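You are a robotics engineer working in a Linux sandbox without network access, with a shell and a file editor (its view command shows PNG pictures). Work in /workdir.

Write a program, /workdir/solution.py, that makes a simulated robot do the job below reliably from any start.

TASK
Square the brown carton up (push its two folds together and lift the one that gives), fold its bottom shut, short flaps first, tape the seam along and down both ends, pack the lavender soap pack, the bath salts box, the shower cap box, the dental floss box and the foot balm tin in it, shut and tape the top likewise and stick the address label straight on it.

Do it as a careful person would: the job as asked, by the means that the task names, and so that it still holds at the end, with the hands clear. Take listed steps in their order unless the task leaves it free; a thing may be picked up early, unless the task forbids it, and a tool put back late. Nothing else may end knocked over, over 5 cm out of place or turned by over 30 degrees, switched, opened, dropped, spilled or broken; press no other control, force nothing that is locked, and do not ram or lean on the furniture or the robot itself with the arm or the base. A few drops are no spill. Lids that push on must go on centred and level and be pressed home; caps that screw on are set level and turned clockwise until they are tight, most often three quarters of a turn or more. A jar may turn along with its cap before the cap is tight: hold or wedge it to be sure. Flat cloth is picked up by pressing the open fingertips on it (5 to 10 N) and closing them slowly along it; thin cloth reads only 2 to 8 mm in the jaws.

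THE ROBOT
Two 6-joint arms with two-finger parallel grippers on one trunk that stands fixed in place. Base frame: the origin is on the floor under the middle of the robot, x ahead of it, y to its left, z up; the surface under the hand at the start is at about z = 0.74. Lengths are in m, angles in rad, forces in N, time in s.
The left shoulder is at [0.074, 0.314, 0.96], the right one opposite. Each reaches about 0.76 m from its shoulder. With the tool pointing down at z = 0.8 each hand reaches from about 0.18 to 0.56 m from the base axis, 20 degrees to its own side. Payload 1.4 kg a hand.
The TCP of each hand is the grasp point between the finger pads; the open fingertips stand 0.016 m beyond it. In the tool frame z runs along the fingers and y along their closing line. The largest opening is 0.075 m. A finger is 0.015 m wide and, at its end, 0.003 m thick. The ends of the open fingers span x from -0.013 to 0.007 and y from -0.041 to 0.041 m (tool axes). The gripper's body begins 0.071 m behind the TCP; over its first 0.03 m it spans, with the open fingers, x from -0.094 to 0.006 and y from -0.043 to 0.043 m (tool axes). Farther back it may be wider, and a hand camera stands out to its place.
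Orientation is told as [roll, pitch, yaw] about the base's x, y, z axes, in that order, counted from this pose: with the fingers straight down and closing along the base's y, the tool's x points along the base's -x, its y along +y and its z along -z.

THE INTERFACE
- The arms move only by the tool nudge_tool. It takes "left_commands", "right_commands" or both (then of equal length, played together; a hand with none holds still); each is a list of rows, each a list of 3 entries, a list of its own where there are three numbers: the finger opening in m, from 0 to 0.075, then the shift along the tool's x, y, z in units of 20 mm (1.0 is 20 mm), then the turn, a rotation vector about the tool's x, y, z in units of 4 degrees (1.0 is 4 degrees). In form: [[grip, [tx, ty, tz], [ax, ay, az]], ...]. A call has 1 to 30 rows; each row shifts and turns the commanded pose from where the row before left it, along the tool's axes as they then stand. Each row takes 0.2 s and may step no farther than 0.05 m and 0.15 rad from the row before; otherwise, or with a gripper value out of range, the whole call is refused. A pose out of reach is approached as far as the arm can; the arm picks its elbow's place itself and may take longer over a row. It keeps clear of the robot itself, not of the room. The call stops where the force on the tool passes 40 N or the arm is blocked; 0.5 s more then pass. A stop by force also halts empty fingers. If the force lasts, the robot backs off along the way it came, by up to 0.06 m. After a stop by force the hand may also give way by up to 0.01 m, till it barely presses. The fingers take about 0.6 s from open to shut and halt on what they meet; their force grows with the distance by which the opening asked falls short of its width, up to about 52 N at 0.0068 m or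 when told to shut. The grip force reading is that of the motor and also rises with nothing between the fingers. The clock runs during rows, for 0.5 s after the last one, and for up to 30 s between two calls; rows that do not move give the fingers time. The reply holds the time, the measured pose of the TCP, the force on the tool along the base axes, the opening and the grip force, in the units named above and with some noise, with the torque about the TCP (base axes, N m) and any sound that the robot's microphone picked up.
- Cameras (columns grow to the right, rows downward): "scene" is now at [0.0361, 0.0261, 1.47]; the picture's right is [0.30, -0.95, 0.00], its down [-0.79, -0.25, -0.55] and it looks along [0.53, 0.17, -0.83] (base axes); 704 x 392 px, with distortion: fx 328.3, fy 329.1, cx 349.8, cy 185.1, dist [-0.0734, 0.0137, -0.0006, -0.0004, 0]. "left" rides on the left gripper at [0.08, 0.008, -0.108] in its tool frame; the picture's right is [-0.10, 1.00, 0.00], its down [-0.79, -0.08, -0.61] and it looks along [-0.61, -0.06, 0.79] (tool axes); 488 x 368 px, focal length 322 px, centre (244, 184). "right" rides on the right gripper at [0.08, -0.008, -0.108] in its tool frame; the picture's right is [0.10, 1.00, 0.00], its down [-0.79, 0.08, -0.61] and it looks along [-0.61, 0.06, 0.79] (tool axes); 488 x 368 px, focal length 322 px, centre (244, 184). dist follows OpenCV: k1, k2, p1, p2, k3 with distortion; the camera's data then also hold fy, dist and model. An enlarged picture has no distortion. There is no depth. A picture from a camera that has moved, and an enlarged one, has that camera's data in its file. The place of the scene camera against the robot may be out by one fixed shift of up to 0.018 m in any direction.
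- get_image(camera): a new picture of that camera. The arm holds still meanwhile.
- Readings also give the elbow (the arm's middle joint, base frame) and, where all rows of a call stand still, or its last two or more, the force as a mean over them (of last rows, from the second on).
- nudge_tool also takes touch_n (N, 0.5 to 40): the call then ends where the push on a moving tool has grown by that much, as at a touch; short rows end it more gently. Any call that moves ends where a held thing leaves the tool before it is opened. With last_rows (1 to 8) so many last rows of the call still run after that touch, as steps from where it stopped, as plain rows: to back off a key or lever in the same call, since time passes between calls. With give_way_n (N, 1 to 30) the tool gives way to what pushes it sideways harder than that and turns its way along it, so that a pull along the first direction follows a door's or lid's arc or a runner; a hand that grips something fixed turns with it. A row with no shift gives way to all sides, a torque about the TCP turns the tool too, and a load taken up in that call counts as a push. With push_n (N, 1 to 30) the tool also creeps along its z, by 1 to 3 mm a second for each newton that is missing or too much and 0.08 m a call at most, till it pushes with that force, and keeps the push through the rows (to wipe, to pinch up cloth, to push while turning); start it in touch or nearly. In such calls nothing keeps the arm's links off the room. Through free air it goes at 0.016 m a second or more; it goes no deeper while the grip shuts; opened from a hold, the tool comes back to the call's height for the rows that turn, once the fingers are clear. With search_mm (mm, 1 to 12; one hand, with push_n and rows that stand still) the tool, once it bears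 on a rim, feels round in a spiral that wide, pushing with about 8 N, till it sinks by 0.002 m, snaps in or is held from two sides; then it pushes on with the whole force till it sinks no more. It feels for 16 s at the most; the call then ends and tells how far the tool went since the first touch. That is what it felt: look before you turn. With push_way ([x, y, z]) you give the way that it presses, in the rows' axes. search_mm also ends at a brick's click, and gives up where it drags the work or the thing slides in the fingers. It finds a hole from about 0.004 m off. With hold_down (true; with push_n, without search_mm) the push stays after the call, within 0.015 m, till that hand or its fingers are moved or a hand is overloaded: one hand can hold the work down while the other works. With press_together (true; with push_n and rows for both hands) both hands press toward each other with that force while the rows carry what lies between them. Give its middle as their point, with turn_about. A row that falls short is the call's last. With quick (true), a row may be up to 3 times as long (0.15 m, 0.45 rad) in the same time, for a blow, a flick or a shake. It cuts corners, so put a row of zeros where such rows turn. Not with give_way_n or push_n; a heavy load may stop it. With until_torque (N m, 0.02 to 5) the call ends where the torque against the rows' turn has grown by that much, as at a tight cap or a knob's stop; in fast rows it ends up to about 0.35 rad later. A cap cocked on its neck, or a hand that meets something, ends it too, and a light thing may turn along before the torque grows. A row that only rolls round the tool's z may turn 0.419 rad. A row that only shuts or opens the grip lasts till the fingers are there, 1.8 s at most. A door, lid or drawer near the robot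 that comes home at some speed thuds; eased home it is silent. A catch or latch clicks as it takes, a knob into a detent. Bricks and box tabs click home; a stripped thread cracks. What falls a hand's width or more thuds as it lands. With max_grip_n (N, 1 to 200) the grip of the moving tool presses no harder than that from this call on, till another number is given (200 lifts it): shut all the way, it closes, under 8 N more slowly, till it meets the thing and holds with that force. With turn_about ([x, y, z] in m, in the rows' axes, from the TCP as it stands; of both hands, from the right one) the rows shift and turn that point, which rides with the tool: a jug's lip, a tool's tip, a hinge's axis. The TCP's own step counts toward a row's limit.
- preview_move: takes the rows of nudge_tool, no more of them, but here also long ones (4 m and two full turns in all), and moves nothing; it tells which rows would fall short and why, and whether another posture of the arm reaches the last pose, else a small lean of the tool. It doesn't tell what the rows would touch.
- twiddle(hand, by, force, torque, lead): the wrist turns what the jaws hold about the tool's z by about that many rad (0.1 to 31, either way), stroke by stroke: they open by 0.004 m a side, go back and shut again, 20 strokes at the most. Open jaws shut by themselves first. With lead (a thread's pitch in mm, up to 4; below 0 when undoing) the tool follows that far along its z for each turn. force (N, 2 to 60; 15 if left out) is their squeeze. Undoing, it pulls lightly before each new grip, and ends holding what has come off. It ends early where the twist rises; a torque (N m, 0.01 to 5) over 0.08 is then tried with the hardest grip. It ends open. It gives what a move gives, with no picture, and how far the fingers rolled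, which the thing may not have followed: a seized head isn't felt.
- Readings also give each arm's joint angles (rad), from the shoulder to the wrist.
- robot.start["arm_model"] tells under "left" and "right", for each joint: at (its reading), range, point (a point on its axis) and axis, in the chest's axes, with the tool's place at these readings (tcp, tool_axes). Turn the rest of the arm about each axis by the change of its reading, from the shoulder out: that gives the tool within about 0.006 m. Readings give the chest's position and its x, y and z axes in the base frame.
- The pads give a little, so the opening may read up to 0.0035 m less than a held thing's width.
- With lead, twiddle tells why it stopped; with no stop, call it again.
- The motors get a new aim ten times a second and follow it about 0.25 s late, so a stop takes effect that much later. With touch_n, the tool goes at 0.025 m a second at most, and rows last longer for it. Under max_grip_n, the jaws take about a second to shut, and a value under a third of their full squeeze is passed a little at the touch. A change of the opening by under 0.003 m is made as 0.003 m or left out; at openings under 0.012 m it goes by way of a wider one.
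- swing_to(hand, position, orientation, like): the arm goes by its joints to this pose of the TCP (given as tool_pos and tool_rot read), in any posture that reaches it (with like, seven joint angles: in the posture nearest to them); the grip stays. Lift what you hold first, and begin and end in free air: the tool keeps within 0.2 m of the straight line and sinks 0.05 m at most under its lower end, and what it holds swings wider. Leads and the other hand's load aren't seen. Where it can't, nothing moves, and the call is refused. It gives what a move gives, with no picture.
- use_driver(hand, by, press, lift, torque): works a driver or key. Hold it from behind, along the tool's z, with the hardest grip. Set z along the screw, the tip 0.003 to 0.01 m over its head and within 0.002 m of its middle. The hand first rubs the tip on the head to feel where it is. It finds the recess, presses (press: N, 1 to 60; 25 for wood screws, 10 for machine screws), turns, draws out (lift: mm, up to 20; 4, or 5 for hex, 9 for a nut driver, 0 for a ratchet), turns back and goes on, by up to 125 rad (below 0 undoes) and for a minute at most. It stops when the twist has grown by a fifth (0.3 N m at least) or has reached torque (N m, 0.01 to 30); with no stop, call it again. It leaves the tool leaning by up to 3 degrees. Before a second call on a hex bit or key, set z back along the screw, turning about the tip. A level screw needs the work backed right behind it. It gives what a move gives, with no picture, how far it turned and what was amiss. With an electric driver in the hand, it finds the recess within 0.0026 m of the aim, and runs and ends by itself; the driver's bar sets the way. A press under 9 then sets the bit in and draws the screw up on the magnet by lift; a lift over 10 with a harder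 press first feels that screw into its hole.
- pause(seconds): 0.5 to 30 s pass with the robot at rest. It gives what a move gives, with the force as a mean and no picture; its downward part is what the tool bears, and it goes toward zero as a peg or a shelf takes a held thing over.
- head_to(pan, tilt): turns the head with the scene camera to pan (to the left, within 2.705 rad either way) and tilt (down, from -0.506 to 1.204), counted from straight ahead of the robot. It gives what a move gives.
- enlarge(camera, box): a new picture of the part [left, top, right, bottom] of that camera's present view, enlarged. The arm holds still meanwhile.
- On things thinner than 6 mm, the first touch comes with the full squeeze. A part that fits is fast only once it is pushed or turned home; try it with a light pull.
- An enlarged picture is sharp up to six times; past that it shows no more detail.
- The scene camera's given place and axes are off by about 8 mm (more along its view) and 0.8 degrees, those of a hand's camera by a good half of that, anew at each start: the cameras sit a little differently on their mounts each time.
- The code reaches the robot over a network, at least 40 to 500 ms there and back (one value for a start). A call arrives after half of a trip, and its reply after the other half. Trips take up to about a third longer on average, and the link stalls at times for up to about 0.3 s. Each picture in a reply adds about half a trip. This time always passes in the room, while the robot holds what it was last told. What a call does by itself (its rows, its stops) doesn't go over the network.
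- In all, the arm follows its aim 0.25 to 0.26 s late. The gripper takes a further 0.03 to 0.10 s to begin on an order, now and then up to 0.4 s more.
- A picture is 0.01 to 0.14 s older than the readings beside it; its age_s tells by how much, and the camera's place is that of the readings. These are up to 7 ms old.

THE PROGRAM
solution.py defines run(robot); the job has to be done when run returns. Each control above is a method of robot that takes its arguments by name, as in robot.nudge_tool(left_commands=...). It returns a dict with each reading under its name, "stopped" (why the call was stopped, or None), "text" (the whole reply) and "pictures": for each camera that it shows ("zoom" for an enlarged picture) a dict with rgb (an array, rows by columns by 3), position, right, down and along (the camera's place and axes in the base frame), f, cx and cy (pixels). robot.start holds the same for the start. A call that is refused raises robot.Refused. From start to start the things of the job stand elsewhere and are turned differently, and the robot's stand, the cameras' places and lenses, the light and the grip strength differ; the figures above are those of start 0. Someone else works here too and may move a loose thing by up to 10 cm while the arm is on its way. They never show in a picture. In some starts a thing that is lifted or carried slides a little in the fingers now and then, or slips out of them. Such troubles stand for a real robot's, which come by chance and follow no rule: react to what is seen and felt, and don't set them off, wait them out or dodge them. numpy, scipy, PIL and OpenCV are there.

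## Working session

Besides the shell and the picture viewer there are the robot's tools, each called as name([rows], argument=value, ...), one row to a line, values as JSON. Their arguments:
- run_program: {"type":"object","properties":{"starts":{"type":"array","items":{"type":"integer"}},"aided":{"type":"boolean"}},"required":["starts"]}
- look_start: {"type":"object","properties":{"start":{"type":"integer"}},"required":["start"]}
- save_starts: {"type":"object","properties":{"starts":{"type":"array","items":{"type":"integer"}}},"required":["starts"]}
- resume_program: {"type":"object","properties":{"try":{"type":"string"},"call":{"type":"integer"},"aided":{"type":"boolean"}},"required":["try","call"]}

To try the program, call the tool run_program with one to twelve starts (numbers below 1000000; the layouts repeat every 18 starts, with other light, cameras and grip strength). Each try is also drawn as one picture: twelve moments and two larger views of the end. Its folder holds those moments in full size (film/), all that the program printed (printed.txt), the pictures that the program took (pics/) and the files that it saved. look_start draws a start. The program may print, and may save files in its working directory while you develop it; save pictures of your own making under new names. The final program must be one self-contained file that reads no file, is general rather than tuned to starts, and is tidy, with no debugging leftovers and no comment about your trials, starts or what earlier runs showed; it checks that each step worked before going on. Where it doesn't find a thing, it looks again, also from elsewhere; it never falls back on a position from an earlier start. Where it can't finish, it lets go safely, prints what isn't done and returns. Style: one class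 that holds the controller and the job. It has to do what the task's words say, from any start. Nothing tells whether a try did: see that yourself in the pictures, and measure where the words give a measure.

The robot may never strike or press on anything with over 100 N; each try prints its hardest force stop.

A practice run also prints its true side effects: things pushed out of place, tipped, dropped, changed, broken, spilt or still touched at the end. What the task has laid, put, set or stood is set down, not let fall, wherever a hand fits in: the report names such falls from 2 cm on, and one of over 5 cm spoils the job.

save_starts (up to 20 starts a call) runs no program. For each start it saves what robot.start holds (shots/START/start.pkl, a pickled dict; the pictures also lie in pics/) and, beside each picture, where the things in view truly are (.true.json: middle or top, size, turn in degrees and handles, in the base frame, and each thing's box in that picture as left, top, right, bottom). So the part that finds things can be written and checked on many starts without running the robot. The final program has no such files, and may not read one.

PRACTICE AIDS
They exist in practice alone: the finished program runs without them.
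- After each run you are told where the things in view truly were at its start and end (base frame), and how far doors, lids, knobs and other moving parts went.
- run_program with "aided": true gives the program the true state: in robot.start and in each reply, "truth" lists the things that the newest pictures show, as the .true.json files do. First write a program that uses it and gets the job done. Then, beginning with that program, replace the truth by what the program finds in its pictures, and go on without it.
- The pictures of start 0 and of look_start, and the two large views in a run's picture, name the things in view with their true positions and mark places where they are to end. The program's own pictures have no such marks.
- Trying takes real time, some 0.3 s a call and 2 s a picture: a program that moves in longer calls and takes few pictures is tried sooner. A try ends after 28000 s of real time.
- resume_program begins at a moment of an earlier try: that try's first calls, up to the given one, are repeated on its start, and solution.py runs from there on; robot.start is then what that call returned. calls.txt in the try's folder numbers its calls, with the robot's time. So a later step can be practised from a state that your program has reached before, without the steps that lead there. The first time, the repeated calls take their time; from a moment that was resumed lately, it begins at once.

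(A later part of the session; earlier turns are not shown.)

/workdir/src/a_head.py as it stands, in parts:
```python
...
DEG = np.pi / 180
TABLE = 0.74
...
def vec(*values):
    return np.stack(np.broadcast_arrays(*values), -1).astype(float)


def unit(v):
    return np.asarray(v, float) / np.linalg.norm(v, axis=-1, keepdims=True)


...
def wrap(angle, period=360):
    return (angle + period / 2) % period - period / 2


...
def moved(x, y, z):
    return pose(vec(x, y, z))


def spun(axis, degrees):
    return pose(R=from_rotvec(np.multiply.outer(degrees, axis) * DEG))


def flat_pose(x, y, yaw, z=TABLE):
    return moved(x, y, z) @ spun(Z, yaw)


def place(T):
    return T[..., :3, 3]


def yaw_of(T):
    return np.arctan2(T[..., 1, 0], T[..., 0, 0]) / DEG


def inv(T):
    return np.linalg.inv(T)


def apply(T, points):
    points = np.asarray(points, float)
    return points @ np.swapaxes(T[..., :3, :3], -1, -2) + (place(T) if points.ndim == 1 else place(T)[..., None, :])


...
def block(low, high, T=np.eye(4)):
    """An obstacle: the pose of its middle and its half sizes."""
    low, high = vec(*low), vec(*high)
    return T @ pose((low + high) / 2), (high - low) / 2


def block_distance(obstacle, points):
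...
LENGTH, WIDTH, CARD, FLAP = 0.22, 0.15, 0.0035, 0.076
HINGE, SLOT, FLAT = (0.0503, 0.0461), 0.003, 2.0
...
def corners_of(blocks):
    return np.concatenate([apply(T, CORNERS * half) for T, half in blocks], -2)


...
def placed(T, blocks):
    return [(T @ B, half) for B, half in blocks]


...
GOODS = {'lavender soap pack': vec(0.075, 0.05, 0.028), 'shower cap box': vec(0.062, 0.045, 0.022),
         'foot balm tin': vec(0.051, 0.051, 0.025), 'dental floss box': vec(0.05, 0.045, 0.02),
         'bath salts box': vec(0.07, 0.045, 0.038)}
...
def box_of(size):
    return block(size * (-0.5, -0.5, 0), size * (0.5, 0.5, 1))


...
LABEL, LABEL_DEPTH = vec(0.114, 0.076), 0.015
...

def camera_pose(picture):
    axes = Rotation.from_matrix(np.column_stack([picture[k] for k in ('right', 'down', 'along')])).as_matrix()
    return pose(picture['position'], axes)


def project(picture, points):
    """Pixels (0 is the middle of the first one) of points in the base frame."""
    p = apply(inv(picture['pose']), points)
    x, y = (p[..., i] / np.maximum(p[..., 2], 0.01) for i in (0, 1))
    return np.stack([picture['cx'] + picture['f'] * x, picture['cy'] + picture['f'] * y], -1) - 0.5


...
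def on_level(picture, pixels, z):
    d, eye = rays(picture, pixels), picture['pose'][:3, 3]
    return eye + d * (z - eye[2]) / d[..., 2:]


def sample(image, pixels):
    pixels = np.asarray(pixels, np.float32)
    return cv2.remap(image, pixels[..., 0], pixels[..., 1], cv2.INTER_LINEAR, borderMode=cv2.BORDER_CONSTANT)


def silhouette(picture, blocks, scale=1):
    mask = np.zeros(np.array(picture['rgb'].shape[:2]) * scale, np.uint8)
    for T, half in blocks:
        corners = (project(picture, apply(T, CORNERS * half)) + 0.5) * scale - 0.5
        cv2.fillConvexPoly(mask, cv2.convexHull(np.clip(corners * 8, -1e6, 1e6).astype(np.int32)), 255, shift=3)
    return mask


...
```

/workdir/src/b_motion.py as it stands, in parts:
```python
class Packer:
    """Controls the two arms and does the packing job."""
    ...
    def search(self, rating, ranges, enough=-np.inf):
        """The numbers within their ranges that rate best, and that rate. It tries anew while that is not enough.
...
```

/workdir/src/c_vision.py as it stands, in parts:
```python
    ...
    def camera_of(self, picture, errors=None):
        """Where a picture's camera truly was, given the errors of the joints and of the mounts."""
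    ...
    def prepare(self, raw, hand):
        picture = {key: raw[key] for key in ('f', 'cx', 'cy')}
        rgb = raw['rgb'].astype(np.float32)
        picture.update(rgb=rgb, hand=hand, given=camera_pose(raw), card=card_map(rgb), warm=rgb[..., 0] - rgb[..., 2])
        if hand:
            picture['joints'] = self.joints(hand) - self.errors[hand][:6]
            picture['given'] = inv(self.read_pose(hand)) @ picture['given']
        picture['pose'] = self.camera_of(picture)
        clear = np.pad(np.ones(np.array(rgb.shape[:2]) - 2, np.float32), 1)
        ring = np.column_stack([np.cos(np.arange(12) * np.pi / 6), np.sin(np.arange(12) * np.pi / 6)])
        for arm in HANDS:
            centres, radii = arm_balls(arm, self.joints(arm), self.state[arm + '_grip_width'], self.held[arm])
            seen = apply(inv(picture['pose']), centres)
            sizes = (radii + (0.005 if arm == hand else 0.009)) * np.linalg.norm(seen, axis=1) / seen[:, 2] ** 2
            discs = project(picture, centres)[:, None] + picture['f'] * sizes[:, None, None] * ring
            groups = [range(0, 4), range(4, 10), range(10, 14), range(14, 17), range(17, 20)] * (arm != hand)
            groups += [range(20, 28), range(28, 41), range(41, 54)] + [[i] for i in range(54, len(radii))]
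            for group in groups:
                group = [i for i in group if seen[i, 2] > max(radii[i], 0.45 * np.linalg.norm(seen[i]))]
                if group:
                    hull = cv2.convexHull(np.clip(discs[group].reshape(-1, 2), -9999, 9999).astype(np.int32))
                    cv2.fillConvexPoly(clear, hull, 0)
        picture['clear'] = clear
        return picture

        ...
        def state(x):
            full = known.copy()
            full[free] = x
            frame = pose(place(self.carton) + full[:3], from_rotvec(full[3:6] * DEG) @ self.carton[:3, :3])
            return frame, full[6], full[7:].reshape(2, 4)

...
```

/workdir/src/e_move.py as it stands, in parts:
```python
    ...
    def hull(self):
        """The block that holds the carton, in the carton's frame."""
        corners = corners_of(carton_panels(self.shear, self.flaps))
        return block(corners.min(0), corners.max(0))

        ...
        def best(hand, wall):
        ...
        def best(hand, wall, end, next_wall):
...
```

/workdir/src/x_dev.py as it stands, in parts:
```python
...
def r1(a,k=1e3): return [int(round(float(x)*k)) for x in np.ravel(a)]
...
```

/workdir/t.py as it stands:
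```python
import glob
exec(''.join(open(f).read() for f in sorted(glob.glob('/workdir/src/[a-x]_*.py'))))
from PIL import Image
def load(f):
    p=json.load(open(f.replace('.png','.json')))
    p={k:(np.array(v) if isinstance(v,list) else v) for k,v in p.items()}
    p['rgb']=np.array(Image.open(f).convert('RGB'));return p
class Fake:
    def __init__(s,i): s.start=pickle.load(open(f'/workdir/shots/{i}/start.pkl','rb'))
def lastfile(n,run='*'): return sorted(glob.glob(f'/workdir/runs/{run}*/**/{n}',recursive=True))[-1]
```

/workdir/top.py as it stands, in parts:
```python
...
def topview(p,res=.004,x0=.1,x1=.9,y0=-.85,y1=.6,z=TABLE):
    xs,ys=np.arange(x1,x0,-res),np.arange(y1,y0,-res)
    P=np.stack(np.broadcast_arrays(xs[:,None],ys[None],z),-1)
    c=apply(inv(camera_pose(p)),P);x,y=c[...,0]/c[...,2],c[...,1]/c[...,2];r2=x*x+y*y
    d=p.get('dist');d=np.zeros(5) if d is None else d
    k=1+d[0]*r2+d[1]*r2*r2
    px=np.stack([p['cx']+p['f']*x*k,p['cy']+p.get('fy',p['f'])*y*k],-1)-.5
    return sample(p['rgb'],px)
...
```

View /workdir/v/a.png

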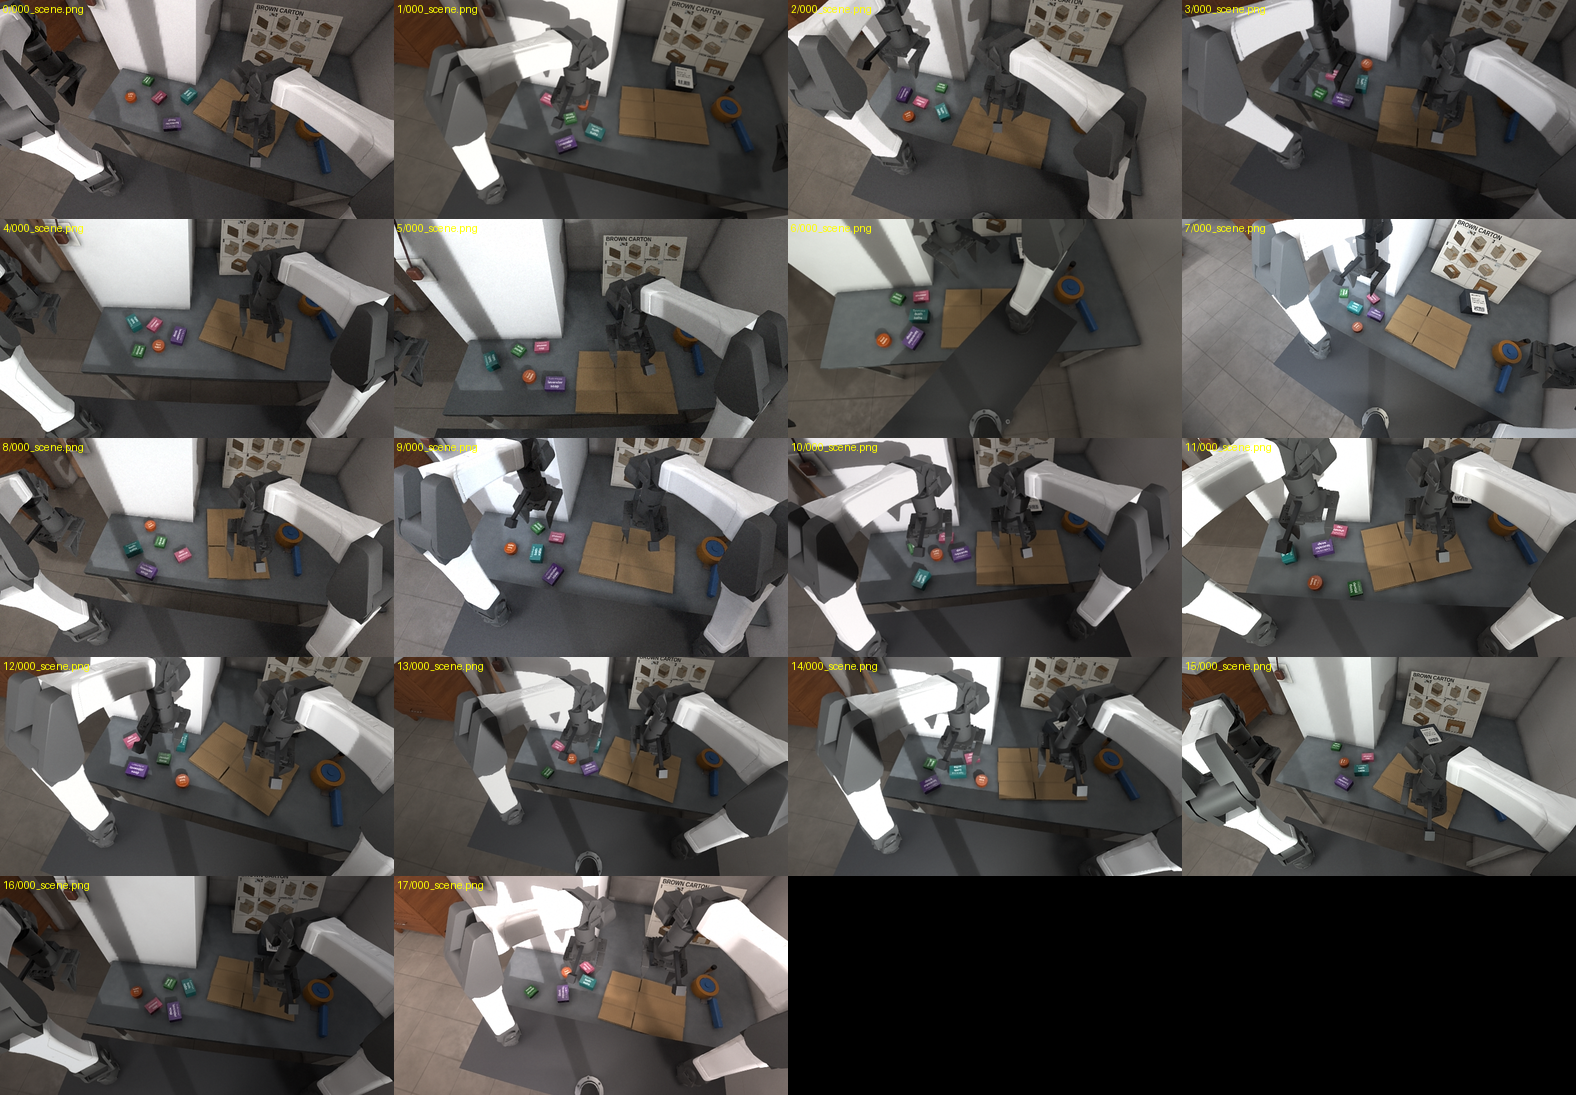

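```bash
cd /workdir && cat > s6.py <<'E'
from top import *
tiles=[]
for i in (15,4,1,6):
    p=Fake(i).start['pictures']['scene'];print(i,round(p['f']),np.round(p['position'],3),np.round(p['dist'],3))
    im=topview(p,.0025,-.1,1.1,-1.0,.9);im=(255*(im/255)**.6).astype(np.uint8).copy()
    for x in np.arange(0,1.1,.1):
        for y in np.arange(-.9,.9,.1): cv2.circle(im,(int((.9-y)/.0025),int((1.1-x)/.0025)),1+(abs(y)<.01 or abs(x-.5)<.01),(255,255,0),-1)
    tiles.append(im)
Image.fromarray(np.vstack([np.hstack(tiles[:2]),np.hstack(tiles[2:])])).save('v/a.png')
print([round(Fake(i).start['pictures']['scene']['f']) for i in range(18)],[round(Fake(i).start['pictures']['left']['f']) for i in range(18)])
for i in range(18):
    s=Fake(i).start;print(i,r1(s['left_tool_pos'],100),r1(s['right_tool_pos'],100),r1(s['head pan, tilt'],100),end=' | ')
E
python3 s6.py
```

```text
15 321 [0.042 0.025 1.476] [-0.073  0.014 -0.001 -0.     0.   ]
4 346 [0.041 0.003 1.471] [-0.073  0.014 -0.001 -0.     0.   ]
1 349 [0.038 0.02  1.47 ] [-0.073  0.014 -0.001 -0.     0.   ]
6 348 [-0.002 -0.05   1.454] [-0.073  0.014 -0.001 -0.     0.   ]
[328, 349, 311, 356, 346, 351, 348, 284, 348, 345, 338, 376, 367, 282, 329, 321, 339, 293] [322, 322, 322, 322, 322, 322, 322, 322, 322, 322, 322, 322, 322, 322, 322, 322, 322, 322]
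0 [21, 51, 102] [27, -5, 96] [31, 99] | 1 [31, 12, 96] [26, -47, 100] [23, 98] | 2 [31, 36, 102] [27, 4, 96] [26, 108] | 3 [28, 28, 95] [27, -4, 96] [38, 108] | 4 [33, 52, 96] [36, -17, 96] [4, 98] | 5 [25, 48, 99] [31, -12, 96] [-4, 89] | 6 [31, 35, 95] [27, -28, 99] [-85, 119] | 7 [30, 25, 100] [30, -39, 95] [52, 111] | 8 [26, 46, 96] [32, -10, 96] [14, 100] | 9 [35, 24, 96] [33, -8, 96] [17, 109] | 10 [32, 10, 96] [31, -12, 96] [-11, 104] | 11 [29, 17, 100] [31, -12, 96] [4, 108] | 12 [33, 21, 96] [32, -8, 96] [26, 105] | 13 [32, 11, 96] [31, -13, 98] [19, 109] | 14 [31, 12, 96] [29, -16, 99] [14, 104] | 15 [21, 52, 100] [27, -3, 96] [28, 92] | 16 [26, 47, 100] [30, -14, 98] [13, 102] | 17 [31, 10, 96] [31, -14, 101] [21, 110] | 
```

View /workdir/v/a.png

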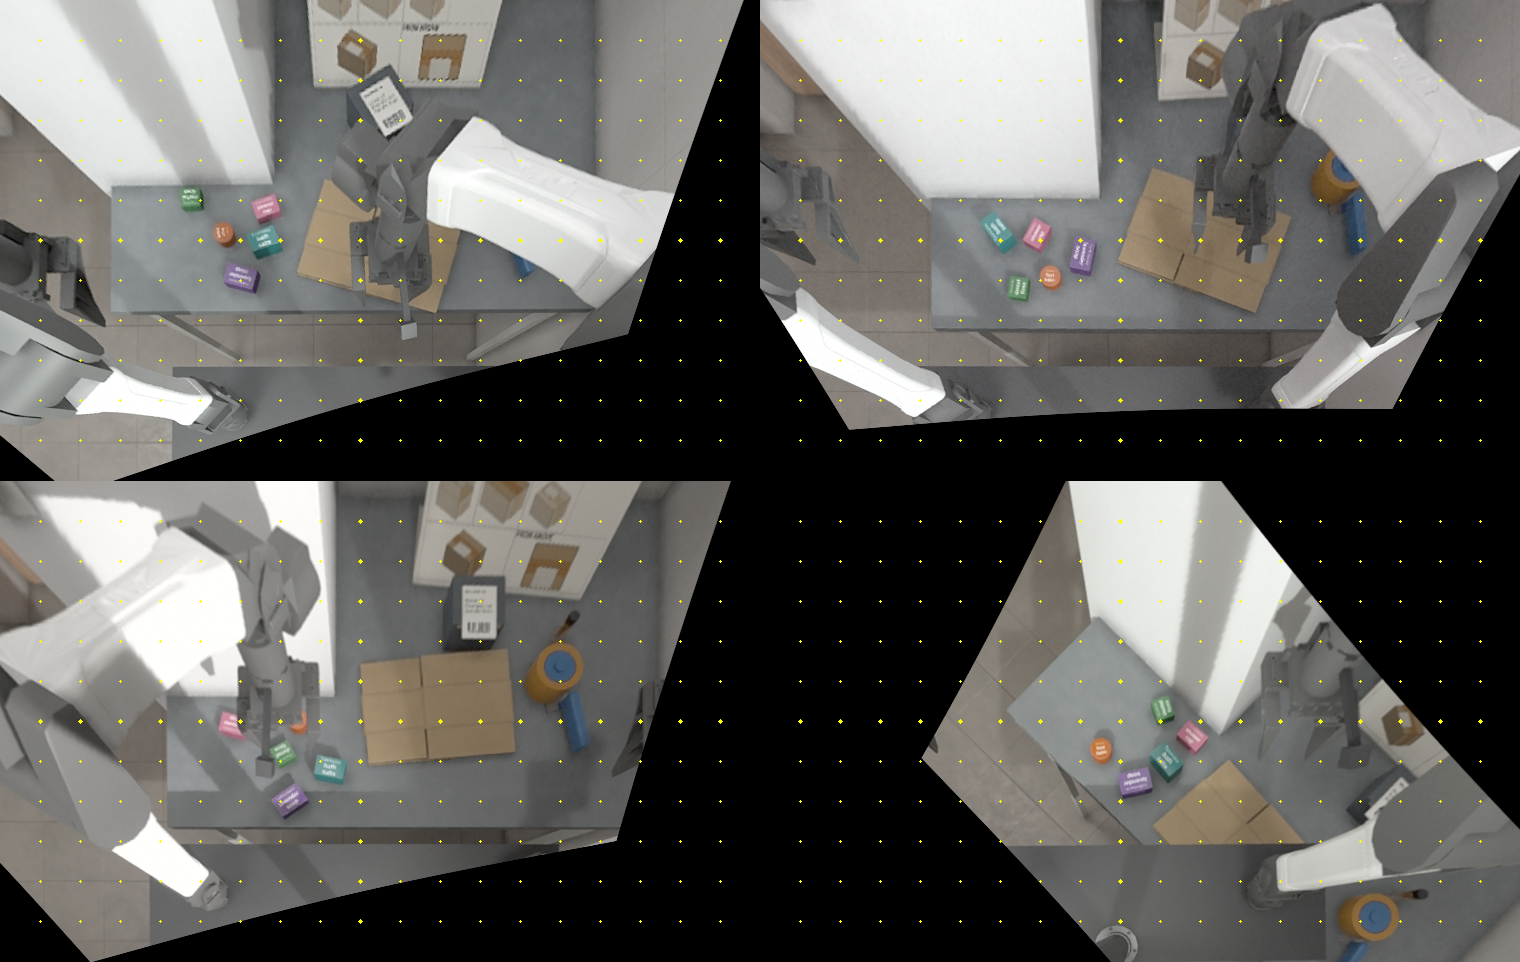

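save_starts(starts=[18,19,20,21,22,23,24,25,26,27,28,29,30,31,32,33,34,35])

```text
shots/18: start.pkl, pics/000_scene.true.json, pics/000_right.true.json, pics/000_left.true.json
shots/19: start.pkl, pics/000_scene.true.json, pics/000_right.true.json, pics/000_left.true.json
shots/20: start.pkl, pics/000_scene.true.json, pics/000_right.true.json, pics/000_left.true.json
shots/21: start.pkl, pics/000_scene.true.json, pics/000_right.true.json, pics/000_left.true.json
shots/22: start.pkl, pics/000_scene.true.json, pics/000_right.true.json, pics/000_left.true.json
shots/23: start.pkl, pics/000_scene.true.json, pics/000_right.true.json, pics/000_left.true.json
shots/24: start.pkl, pics/000_scene.true.json, pics/000_right.true.json, pics/000_left.true.json
shots/25: start.pkl, pics/000_scene.true.json, pics/000_right.true.json, pics/000_left.true.json
shots/26: start.pkl, pics/000_scene.true.json, pics/000_right.true.json, pics/000_left.true.json
shots/27: start.pkl, pics/000_scene.true.json, pics/000_right.true.json, pics/000_left.true.json
shots/28: start.pkl, pics/000_scene.true.json, pics/000_right.true.json, pics/000_left.true.json
shots/29: start.pkl, pics/000_scene.true.json, pics/000_right.true.json, pics/000_left.true.json
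shots/30: start.pkl, pics/000_scene.true.json, pics/000_right.true.json, pics/000_left.true.json
shots/31: start.pkl, pics/000_scene.true.json, pics/000_right.true.json, pics/000_left.true.json
shots/32: start.pkl, pics/000_scene.true.json, pics/000_right.true.json, pics/000_left.true.json
shots/33: start.pkl, pics/000_scene.true.json, pics/000_right.true.json, pics/000_left.true.json
shots/34: start.pkl, pics/000_scene.true.json, pics/000_right.true.json, pics/000_left.true.json
shots/35: start.pkl, pics/000_scene.true.json, pics/000_right.true.json, pics/000_left.true.json
```

```bash
cd /workdir && cat > pv.py <<'E'
from t import *
def truth(i,cam='scene'):
    t=json.load(open(glob.glob(f'/workdir/shots/{i}/pics/*{cam}.true.json')[0]))
    if isinstance(t,dict): t=[v for v in t.values() if isinstance(v,list)][0]
    return {x['name']:x for x in t}
def first(i):
    s=Packer(Fake(i));raw=dict(s.state['pictures']['scene'])
    K=np.array([[raw['f'],0,raw['cx']-.5],[0,raw['fy'],raw['cy']-.5],[0,0,1]]);N=K.copy();N[1,1]=raw['f']
    raw['rgb']=cv2.undistort(raw['rgb'],K,np.array(raw['dist']),None,N)
    return s,s.prepare(raw,None)
def sheet(tiles,cols,f='/workdir/v/a.png'):
    h=max(t.shape[0] for t in tiles);w=max(t.shape[1] for t in tiles)
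    tiles=[np.pad(t,((0,h-t.shape[0]),(0,w-t.shape[1]),(0,0))) for t in tiles];tiles+=[tiles[0]*0]*(-len(tiles)%cols)
    Image.fromarray(np.vstack([np.hstack(tiles[k:k+cols]) for k in range(0,len(tiles),cols)]).astype(np.uint8)).save(f)
E
cat > s7.py <<'E'
from pv import *
ROOM_EDGES=[((0,0.01),(0,.4),16,0),((.3,0),(.01,0),12,0),((-.01,.41),(-.31,.41),8,1),((-.325,.4),(-.325,-.8),16,1),((-.3,-.81),(.4,-.81),8,1)]
def find_room(s,p):
    rgb=np.log(cv2.GaussianBlur(p['rgb'],(0,0),1.2)+4)
    feat=np.dstack([rgb.mean(2)/.5,(rgb[...,0]-rgb[...,2])/.1]);feat[p['clear']<1]=np.nan
    g=np.arange(-1.2,1.2,.005);px=project(p,vec(g[:,None],g,TABLE).reshape(-1,3)).reshape(len(g),-1,2)
    top=cv2.remap(feat,*np.moveaxis(px.astype(np.float32),-1,0),cv2.INTER_LINEAR,borderValue=(np.nan,np.nan))
    pts=np.vstack([np.linspace(a,b,n) for a,b,n,k in ROOM_EDGES])@(1,1j)
    out=np.hstack([[-1j*unit(np.subtract(b,a))@(1,1j)]*n for a,b,n,k in ROOM_EDGES]);kind=np.hstack([[k]*n for a,b,n,k in ROOM_EDGES])
    def rating(x,y,yaw,gaps=(.006,.016)):
        tot=0
        for gap in gaps:
            a,b=((x+1.2025+1j*(y+1.2025)+np.exp(1j*yaw*DEG)*(pts+k*gap*out))/.005 for k in(1,-1))
            a,b=(top[np.clip(v.real,0,479).astype(int),np.clip(v.imag,0,479).astype(int),kind] for v in(a,b))
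            tot=tot+np.nan_to_num(np.clip(a-b,-1,1)).mean(-1)
        return tot/len(gaps)
    xs,ys=(a.reshape(-1,1) for a in np.meshgrid(np.arange(.2,.8,.02),np.arange(-.5,.5,.02)));yaws=np.arange(-60,61,4)
    R=np.array([rating(xs,ys,yaw,(.02,)) for yaw in yaws]);best=[]
    for k in np.argsort(-R.ravel())[:4]:
        i,j=divmod(k,len(xs));c=vec(xs[j,0],ys[j,0],yaws[i]);best.append(s.search(rating,np.c_[c-(.03,.03,5),c+(.03,.03,5)]))
    return max(best,key=lambda b:b[1]),pts
tiles=[]
for i in range(36):
    s,p=first(i);t=time.process_time();(c,r),pts=find_room(s,p);print(i,r1(c[:2]),round(c[2],1),round(r,2),round(time.process_time()-t,1),end=' | ' if i%4<3 else '\n')
    im=(255*(p['rgb']/255)**.6).astype(np.uint8)
    for u in project(p,apply(flat_pose(*c),vec(pts.real,pts.imag,0))): cv2.circle(im,tuple(int(v) for v in u),3,(255,0,0),-1)
    if i<18: tiles.append(cv2.resize(im,None,fx=.5,fy=.5,interpolation=cv2.INTER_AREA))
sheet(tiles,4)
E
python3 s7.py
```

```text
0 [598, 213] -0.0 0.73 0.2 | 1 [234, -417] -0.3 0.32 0.2 | 2 [525, 330] 29.4 0.27 0.2 | 3 [608, 225] -0.6 0.42 0.2
4 [603, 58] 0.1 0.78 0.2 | 5 [552, 113] -1.9 0.59 0.2 | 6 [471, -239] -45.0 0.6 0.2 | 7 [517, 217] -0.0 0.4 0.2
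8 [602, 103] 0.0 0.77 0.2 | 9 [491, 183] 1.4 0.39 0.2 | 10 [238, -388] 0.1 0.3 0.2 | 11 [507, 56] -0.9 0.44 0.2
12 [559, 145] -0.7 0.48 0.2 | 13 [231, -87] 0.1 0.3 0.2 | 14 [542, 47] -1.1 0.44 0.2 | 15 [642, 222] -0.0 0.71 0.2
16 [543, 74] 0.2 0.77 0.2 | 17 [173, -358] -5.0 0.29 0.2 | 18 [608, 188] 0.0 0.47 0.2 | 19 [558, 41] 0.2 0.47 0.2
20 [537, 314] 32.2 0.29 0.2 | 21 [587, 202] -0.2 0.67 0.2 | 22 [592, 62] -0.0 0.86 0.2 | 23 [557, 110] 0.6 0.4 0.2
24 [458, -270] -44.9 0.76 0.2 | 25 [536, 194] -0.8 0.39 0.2 | 26 [622, 103] 0.0 0.77 0.2 | 27 [508, 202] 0.1 0.58 0.2
28 [551, 44] -1.5 0.47 0.2 | 29 [506, 72] -1.7 0.37 0.2 | 30 [538, 144] 0.9 0.54 0.2 | 31 [552, 47] -1.4 0.7 0.2
32 [577, 62] -0.0 0.77 0.2 | 33 [656, 263] -0.1 0.69 0.2 | 34 [546, 104] -0.9 0.5 0.2 | 35 [510, 88] 0.1 0.36 0.2
```

```bash
cd /workdir && cat > s8.py <<'E'
from pv import *
import collections
D=collections.defaultdict(list)
def hs(c):
    l=np.log(c+3);a=l[...,0]-(l[...,1]+l[...,2])/2;b=(l[...,1]-l[...,2])*.866
    return np.arctan2(b,a)/DEG,np.hypot(a,b),l.mean(-1)
for i in range(36):
    s,p0=first(i)
    for cam in('scene','left','right'):
        p=p0 if cam=='scene' else s.prepare(s.state['pictures'][cam],cam);T=truth(i,cam)
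        for n,t in T.items():
            F=flat_pose(*t['centre'][:2],t.get('yaw',0))
            if n in GOODS: B=placed(F,[box_of(GOODS[n]*(.7,.7,1))])
            elif n=='brown carton': B=placed(F@moved(.075,0,0),[box_of(vec(.3,.2,.005))])
            elif n=='blue tape gun': B=placed(F,[block((-.14,-.02,.02),(-.05,-.015,.04))])
            else: continue
            L=[(n,B)]+([('roll',placed(F,[block((.07,0,.056),(.08,.016,.058))]))] if 'gun' in n else [])
            for n,B in L:
                m=(silhouette(p,B)>0)&(p['clear']>0)
                if m.sum()>(8 if n=='roll' else 60):
                    h,sat,l=hs(p['rgb'][m]);k=sat>=np.percentile(sat,40)
                    hh=np.angle(np.exp(1j*h[k]*DEG).mean())/DEG
                    D[n].append((hh,np.median(sat[k]),np.median(l),cam=='scene'))
        if cam=='scene':
            c=flat_pose(*T['brown carton']['centre'][:2],0) if 'brown carton' in T else None
            if c is not None:
                m=(silhouette(p,placed(c,[block((-.1,.2,0),(0,.45,.001))]))>0)&(p['clear']>0)
                if m.sum()>200: h,sat,l=hs(np.median(p['rgb'][m],0));D['table'].append((h,sat,l,1))
for n,v in D.items():
    v=np.array(v,float);m=np.angle(np.exp(1j*v[:,0]*DEG).mean())/DEG;q=[2,10,50,90,98]
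    print(f'{n:20}',len(v),'hue',r1(m+np.percentile(wrap(v[:,0]-m),q),1),'sat',r1(np.percentile(v[:,1],q),100),'lum',r1(np.exp(np.percentile(v[:,2],q)),1))
E
python3 s8.py
```

```text
Traceback (most recent call last):
  File "/workdir/s8.py", line 12, in <module>
    F=flat_pose(*t['centre'][:2],t.get('yaw',0))
                 ~^^^^^^^^^^
KeyError: 'centre'
```

```bash
cd /workdir && sed -i "s/            F=flat_pose(\*t\['centre'\]/            if 'centre' not in t: continue\n&/" s8.py && python3 s8.py
```

```text
lavender soap pack   78 hue [-113, -99, -87, -77, -69] sat [18, 30, 41, 66, 71] lum [61, 71, 92, 126, 161]
bath salts box       84 hue [153, 176, 180, 184, 194] sat [10, 45, 64, 107, 123] lum [51, 66, 89, 134, 150]
shower cap box       75 hue [-104, -39, -23, -16, -13] sat [18, 37, 49, 55, 65] lum [74, 86, 127, 161, 189]
dental floss box     67 hue [79, 116, 126, 154, 189] sat [6, 19, 41, 58, 61] lum [62, 70, 88, 124, 137]
foot balm tin        71 hue [-147, 16, 24, 32, 38] sat [6, 35, 87, 131, 156] lum [57, 75, 97, 140, 154]
roll                 7 hue [28, 33, 40, 108, 187] sat [45, 65, 91, 106, 107] lum [44, 46, 62, 100, 113]
brown carton         60 hue [33, 35, 37, 39, 41] sat [34, 41, 49, 53, 55] lum [62, 73, 98, 124, 138]
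blue tape gun        13 hue [-153, -153, -152, -151, -149] sat [63, 68, 75, 86, 95] lum [31, 35, 60, 99, 110]
table                20 hue [-266, -209, -146, -58, -23] sat [1, 2, 6, 19, 25] lum [57, 72, 88, 102, 116]
```

```bash
cd /workdir && cat > s9.py <<'E'
from pv import *
s=Packer.__new__(Packer);s.__dict__.update(pickle.load(open(lastfile('free.pkl','078'),'rb')))
raw=load(lastfile('*zoom.png','078'));p={k:raw[k] for k in('f','cx','cy')};p.update(given=camera_pose(raw),hand=None);p['pose']=s.camera_of(p)
G=flat_pose(.362-.006,-.423,32);ims=[]
for z in (.058,.03):
    u,v=np.meshgrid(np.linspace(-.2,.2,1200),np.linspace(.08,-.08,480))
    a=sample(raw['rgb'],project(p,apply(G,vec(u,v,z).reshape(-1,3)).reshape(480,1200,3)));a=(255*(a/255)**.6).astype(np.uint8)
    a[::30,::30]=255;a[240,::6]=(255,0,0);a[::6,600]=(255,0,0);ims.append(a)
print(apply(inv(G),place(p['pose'])))
Image.fromarray(np.vstack(ims)).save('v/a.png')
E
python3 s9.py
```

```text
[-0.0625  0.5247  0.7231]
```

View /workdir/v/a.png

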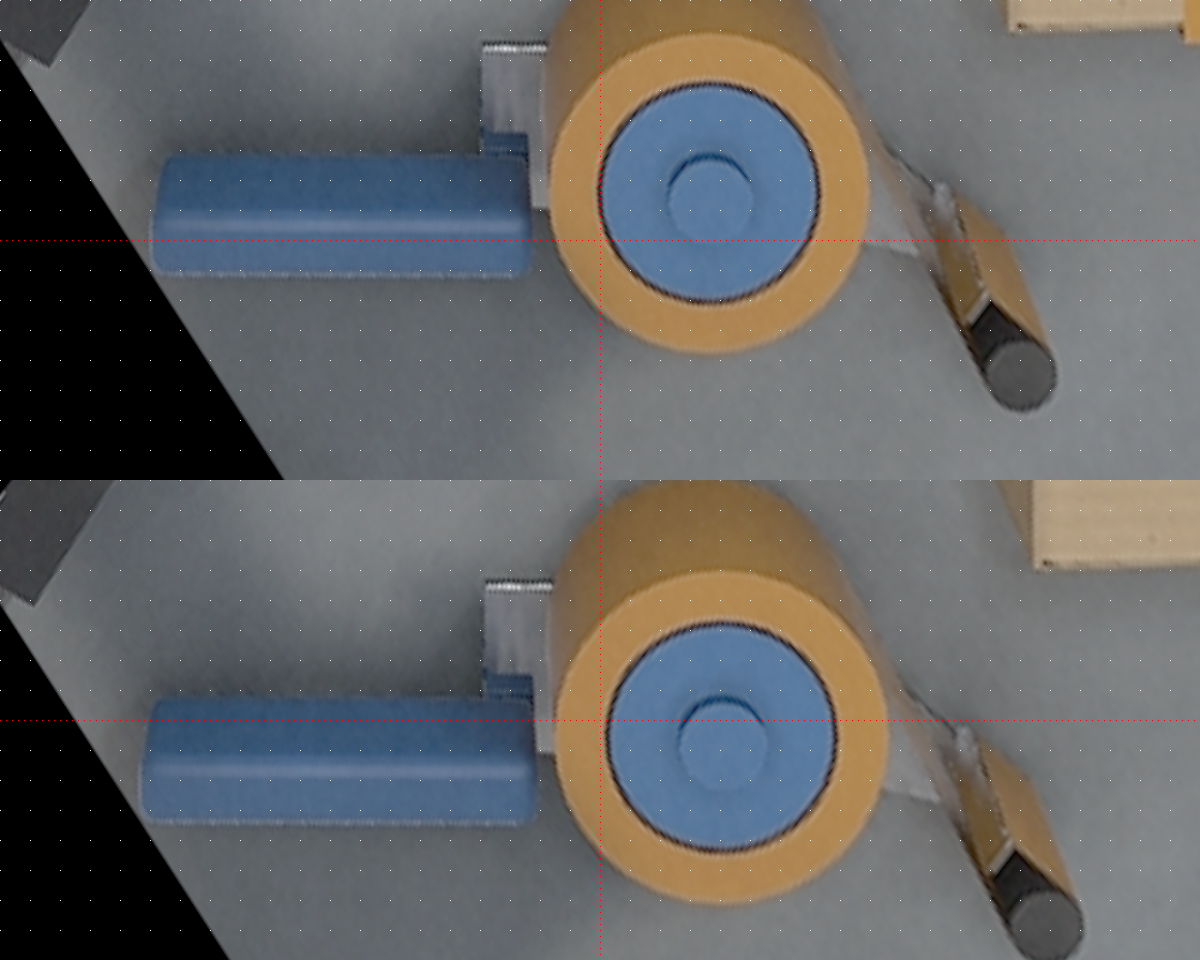

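```bash
cd /workdir && python3 - <<'E'
p='src/a_head.py';t=open(p).read()
t=t.replace('''def camera_pose(picture):''','''# The workplace, in a frame at the column's corner on the table: x into the niche, y along the column's face.
TABLE_FRONT, TABLE_LEFT, TABLE_RIGHT, TABLE_BACK = -0.325, 0.41, -0.81, 0.22
FURNITURE = [block((0, 0, -0.1), (0.7, TABLE_LEFT, 1.5)), block((-0.06, 0.28, 0.3), (0, 0.46, 1.5)),
             block((-1.5, -1.5, -1), (1, TABLE_RIGHT, 1.5)), block((TABLE_BACK, -1, 0), (0.7, 0, 0.35))]
# Its lines at table height (x + iy), with the table to their left: beyond them it is brighter (0) or warmer (1).
TABLE_LINES = [(0.01j, 0.4j, 16, 0), (0.3, 0.01, 12, 0), (TABLE_LEFT * 1j - 0.01, TABLE_LEFT * 1j - 0.31, 8, 1),
               (TABLE_FRONT + 0.4j, TABLE_FRONT - 0.8j, 16, 1), (TABLE_RIGHT * 1j - 0.3, TABLE_RIGHT * 1j + 0.4, 8, 1)]


def ring(x, y, z, radius, count=24):
    angles = np.arange(count) * 2 * np.pi / count
    return vec(x + radius * np.cos(angles), y + radius * np.sin(angles), z)


def box_points(size):
    return corners_of([box_of(size)])


# How the things look: hue and its spread, saturations to try (brightnesses, for the label), points of their hull.
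LOOKS = {'carton': (38, 14, (0.22, 0.3), box_points(vec(LENGTH + WIDTH + 0.002, 2 * (HINGE[0] + FLAP), 0.008))),
         'gun': (-148, 18, (0.3, 0.42), np.vstack([corners_of([block((-.151, -.028, .017), (-.025, -.008, .045))]),
                                                    ring(0.036, 0.008, 0.058, 0.036)])),
         'label': (0, 180, (1.25, 1.6, 2.1, 2.7), box_points(vec(*LABEL, 0)) + 0.075 * Z),
         'lavender soap pack': (-87, 30, (0.2, 0.3), box_points(GOODS['lavender soap pack'])),
         'shower cap box': (-23, 26, (0.2, 0.3), box_points(GOODS['shower cap box'])),
         'foot balm tin': (22, 15, (0.5, 0.75), np.vstack([ring(0, 0, z, 0.0255) for z in (0, 0.025)])),
         'dental floss box': (124, 28, (0.2, 0.3), box_points(GOODS['dental floss box'])),
         'bath salts box': (176, 19, (0.25, 0.4), box_points(GOODS['bath salts box']))}


def colours(rgb):
    """Hue, saturation and brightness, all from the logarithms of the three channels."""
    r, g, b = np.moveaxis(np.log(cv2.GaussianBlur(rgb, (0, 0), 0.7) + 3), -1, 0)
    tint = r - (g + b) / 2 + 0.866j * (g - b)
    return np.angle(tint, deg=True), np.abs(tint), (r + g + b) / 3


def fit_hull(picture, pixels, shape):
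    """The pose on the table at which a convex shape covers some pixels, the misfit, and the share in plain view."""
    top, eye, ways = TABLE + shape[:, 2].max(), place(picture['pose']), ring(0, 0, 0, 1, 48)
    reach = on_level(picture, pixels, top) @ ways.T
    ends = pixels[reach.argmax(0)]
    outward = unit(project(picture, on_level(picture, ends, top) + 0.002 * ways) - ends)
    plain = sample(picture['clear'], ends[:, None] + outward[:, None] * vec(2, 4)[:, None]).min(1) > 0.99
    spots = np.tile(np.r_[on_level(picture, pixels, top).mean(0)[:2], 0], (360, 1))
    levers = np.column_stack([ways[:, :2], np.ones(48)])
    for scale in (1, 0.02, 0.008, 0.004, 0.002):
        points = apply(flat_pose(spots[:, 0], spots[:, 1], np.arange(360) - 180), shape) - eye
        miss = reach.max(0) - ((eye + points * (top - eye[2]) / points[..., 2:]) @ ways.T).max(1) - spots[:, 2:]
        weights = np.where(plain | (miss > 0), 1, 0.002) / (1 + (miss / scale) ** 2)
        normal = np.einsum('ni,ij,ik->njk', weights, levers, levers) + np.diag([0.01, 0.01, 12])
        spots += np.linalg.solve(normal, ((weights * miss) @ levers - 12 * spots * Z)[..., None])[..., 0]
    misfit = (np.minimum(np.abs(miss), 0.03) * (plain | (miss > 0))).sum(1) / max(plain.sum(), 1) + np.abs(spots[:, 2]) / 2
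    best = misfit.argmin()
    return flat_pose(*spots[best, :2], best - 180), misfit[best], plain.mean()


def camera_pose(picture):''');open(p,'w').write(t)
E
cat > src/c_finding.py <<'E'

    # ---------------------------------------------------------------- finding things

    def fit_room(self, picture):
        """The workplace's frame that fits the lines in a picture best, and how well (1 is perfect)."""
        logs = np.log(cv2.GaussianBlur(picture['rgb'], (0, 0), 1.2) + 4)
        signs = np.dstack([logs.mean(2) / 0.5, (logs[..., 0] - logs[..., 2]) / 0.1])
        signs[picture['clear'] < 1] = np.nan
        grid = np.arange(-1.2, 1.2, 0.005)
        plan = sample(signs, project(picture, vec(grid[:, None], grid, TABLE)), np.nan)
        points, outward, kinds = np.hstack([np.broadcast_arrays(np.linspace(a, b, count), 1j * (a - b) / abs(a - b), kind)
                                            for a, b, count, kind in TABLE_LINES])

        def beside(x, y, yaw, gap):
            cells = (x + 1j * y + np.exp(1j * yaw * DEG) * (points + gap * outward)) / 0.005 + 240.5 + 240.5j
            return plan[(*(np.clip(part, 0, 479).astype(int) for part in (cells.real, cells.imag)), kinds.real.astype(int))]

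        def rating(*frame, gaps=(0.006, 0.016)):
            steps = [beside(*frame, gap) - beside(*frame, -gap) for gap in gaps]
            return np.nan_to_num(np.clip(steps, -1, 1)).mean((0, -1))

        frames = vec(*np.meshgrid(np.arange(0.2, 0.8, 0.02), np.arange(-0.5, 0.5, 0.02), np.arange(-60, 61, 4)))
        rates = np.array([rating(*part.reshape(-1, 3).T[..., None], gaps=[0.02]) for part in frames])
        likely, leeway = frames.reshape(-1, 3)[np.argsort(-rates.ravel())[:4]], vec(0.03, 0.03, 5)
        frame, rate = max((self.search(rating, np.c_[one - leeway, one + leeway]) for one in likely), key=lambda fit: fit[1])
        return flat_pose(*frame), rate

    def on_table(self, points):
        """How far points lie within the table's open edges."""
        x, y, _ = np.moveaxis(apply(inv(self.table), points), -1, 0)
        return np.minimum(x - TABLE_FRONT, TABLE_LEFT - y)

    def locate(self, name, picture):
        """The pose of a thing that lies on the table, by its colour and its shape, or None."""
        hue, spread, levels, shape = LOOKS[name]
        hues, saturation, light = colours(picture['rgb'])
        rows, columns = np.indices(light.shape)
        spots = on_level(picture, vec(columns, rows), TABLE + shape[:, 2].max())
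        inside = (self.on_table(spots) > -0.04) & (block_distance(self.room['furniture'][0], spots) > -0.06)
        inside &= (apply(inv(self.table), spots)[..., 0] < TABLE_BACK + 0.06) & (picture['clear'] > 0)
        if name == 'label':
            strength = np.exp(light - np.median(light[inside & (saturation < 0.25)])) * (saturation < 0.3)
        else:
            strength = saturation * (np.abs(wrap(hues - hue)) < spread) * ((saturation < 0.78) | (name != 'carton'))
        area, fits = cv2.contourArea(cv2.convexHull(shape[:, :2].astype(np.float32))), []
        link = int(picture['f'] * (0.06 if name == 'gun' else 0.006) / (picture['pose'][2, 3] - TABLE)) + 1
        for level in levels:
            mask = cv2.morphologyEx((inside & (strength > level)).astype(np.uint8), cv2.MORPH_OPEN, np.ones((3, 3)))
            count, groups, stats, _ = cv2.connectedComponentsWithStats(cv2.dilate(mask, np.ones((link, link))))
            for group in 1 + np.argsort(-stats[1:, cv2.CC_STAT_AREA])[:8]:
                pixels = cv2.convexHull(cv2.findNonZero(mask * (groups == group)))[:, 0]
                covered = cv2.contourArea(spots[pixels[:, 1], pixels[:, 0], :2].astype(np.float32))
                if 0.45 < covered / area < 3.5:
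                    T, misfit, plain = fit_hull(picture, pixels.astype(float), shape)
                    fits.append((misfit / np.sqrt(area) + 0.03 * (1 - plain), T))
        misfit, T = min(fits, key=lambda fit: fit[0], default=(1, None))
        self.misfit = misfit
        return self.right_way_round(name, picture, light, T) if misfit < 0.06 else None

    def right_way_round(self, name, picture, light, T):
        """Turns a pose round where the dark mark lies at the other end: the carton's slots, the label's feeder."""
        if name == 'carton':
            marks = vec(np.linspace(-0.047, -0.023, 25)[:, None], np.r_[-0.115:-0.06:0.005, 0.06:0.115:0.005], 0.008)
        elif name == 'label':
            marks = vec(np.linspace(-0.046, -0.034, 7)[:, None], np.linspace(-0.025, 0.025, 40), 0.075)
        else:
            return T

        def mark(T):
            pixels = project(picture, apply(T, marks))
            values = np.where(sample(picture['clear'], pixels) > 0.99, sample(light, pixels), np.nan)
            if name == 'label':
                return np.nan_to_num(np.abs(np.diff(values))).mean()
            return np.nan_to_num(values[:-10] + values[10:] - 2 * values[5:-5]).mean(1).max()

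        return max(T, T @ spun(Z, 180), key=mark)
E
python3 - <<'E'
p='/workdir/src/a_head.py';t=open(p).read()
t=t.replace('''def sample(image, pixels):
    pixels = np.asarray(pixels, np.float32)
    return cv2.remap(image, pixels[..., 0], pixels[..., 1], cv2.INTER_LINEAR, borderMode=cv2.BORDER_CONSTANT)''','''def sample(image, pixels, outside=0):
    pixels = np.asarray(pixels, np.float32)
    return cv2.remap(image, pixels[..., 0], pixels[..., 1], cv2.INTER_LINEAR, borderValue=[outside] * 4)''')
open(p,'w').write(t)
p='/workdir/src/c_vision.py';t=open(p).read()
t=t.replace('''        ring = np.column_stack([np.cos(np.arange(12) * np.pi / 6), np.sin(np.arange(12) * np.pi / 6)])
''','').replace("sizes[:, None, None] * ring","sizes[:, None, None] * ring(0, 0, 0, 1, 12)[:, :2]")
open(p,'w').write(t)
E
cat > s10.py <<'E'
from pv import *
import collections
CORNER={0:(598,213),1:(560,60),2:(490,250),3:(608,225),4:(603,58),5:(552,113),6:(471,-239),7:(517,217),8:(602,103),9:(491,183),10:(551,44),11:(507,56),12:(559,145),13:(552,47),14:(542,47),15:(642,222),16:(543,74),17:(510,88)}
TN={'carton':'brown carton','gun':'blue tape gun','label':'address label'}
def tpose(name,T):
    t=T.get(TN.get(name,name))
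    if t is None: return None
    F=flat_pose(*t['centre'][:2],t['yaw'])
    return F@moved(.075,0,0) if name=='carton' else F@spun(Z,90) if name=='label' else F
if __name__=='__main__':
  R=collections.defaultdict(list);t0=time.time()
  for i in range(36):
    s,p=first(i);s.table=flat_pose(*vec(*CORNER[i%18])/1e3,-45*(i%18==6));s.room['furniture']=placed(s.table,FURNITURE);T=truth(i)
    for n in LOOKS:
        F,G=s.locate(n,p),tpose(n,T)
        if G is None:
            if F is not None: R[n].append(f'{i}:?{s.misfit:.3f}')
            continue
        vis=sample(p['clear'],project(p,apply(G,LOOKS[n][3]))[None]).mean()
        if F is None:
            if vis>.7: R[n].append(f'{i}:miss{s.misfit:.2f}')
            continue
        d=np.linalg.norm(place(F)-place(G))*1e3;a=wrap(yaw_of(F)-yaw_of(G),180 if n in GOODS else 360)*('tin' not in n)
        R[n].append(f'{i}:{d:.0f}/{a:.0f}/{s.misfit:.3f}/v{vis:.1f}' if d>22 or abs(a)>6 else s.misfit)
  for n,v in R.items(): print(n,'ok',sum(not isinstance(x,str) for x in v),np.round(np.percentile([x for x in v if not isinstance(x,str)] or [0],[50,90,100]),3),*[x for x in v if isinstance(x,str)])
  print(time.time()-t0)
E
python3 s10.py
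```

```text
lavender soap pack ok 32 [0.032 0.041 0.045] 15:33/1/0.042/v1.0 16:27/-1/0.039/v1.0 29:22/-2/0.029/v1.0
shower cap box ok 25 [0.031 0.039 0.051] 7:miss0.09 9:24/-2/0.039/v1.0 15:33/-1/0.045/v1.0 16:28/0/0.039/v1.0
foot balm tin ok 21 [0.029 0.038 0.049] 7:miss0.10 9:26/0/0.044/v1.0 15:35/0/0.053/v1.0 16:31/0/0.039/v1.0 24:24/-0/0.028/v1.0 25:miss0.07 29:24/-0/0.020/v1.0
dental floss box ok 19 [0.041 0.052 0.059] 9:27/1/0.055/v0.9 12:miss0.11 15:39/1/0.045/v1.0 16:29/-1/0.049/v1.0 17:miss0.06 20:miss0.06 23:6/-85/0.056/v0.5 24:22/0/0.045/v1.0 25:miss0.06 30:miss0.06 35:miss0.06
bath salts box ok 29 [0.032 0.04  0.044] 15:33/0/0.035/v1.0 16:27/2/0.036/v1.0 29:26/-2/0.023/v1.0
carton ok 18 [0.018 0.035 0.046] 4:?0.012 5:?0.009 6:?0.036 16:?0.036 20:27/2/0.025/v1.0 21:?0.041 22:?0.020 27:?0.012 30:?0.016 31:?0.024 32:?0.038 33:miss1.00 34:?0.043
gun ok 4 [0.015 0.025 0.029] 6:?0.020 16:?0.049 17:?0.043 22:26/2/0.021/v1.0
label ok 4 [0.011 0.018 0.02 ] 4:?0.057 9:180/4/0.047/v0.0 13:162/-154/0.058/v0.0 15:142/154/0.033/v0.0 16:140/-88/0.056/v0.0 20:793/87/0.044/v0.0 28:254/-2/0.036/v0.2 32:965/-125/0.050/v0.0 34:675/5/0.030/v0.0
11.140615701675415
```

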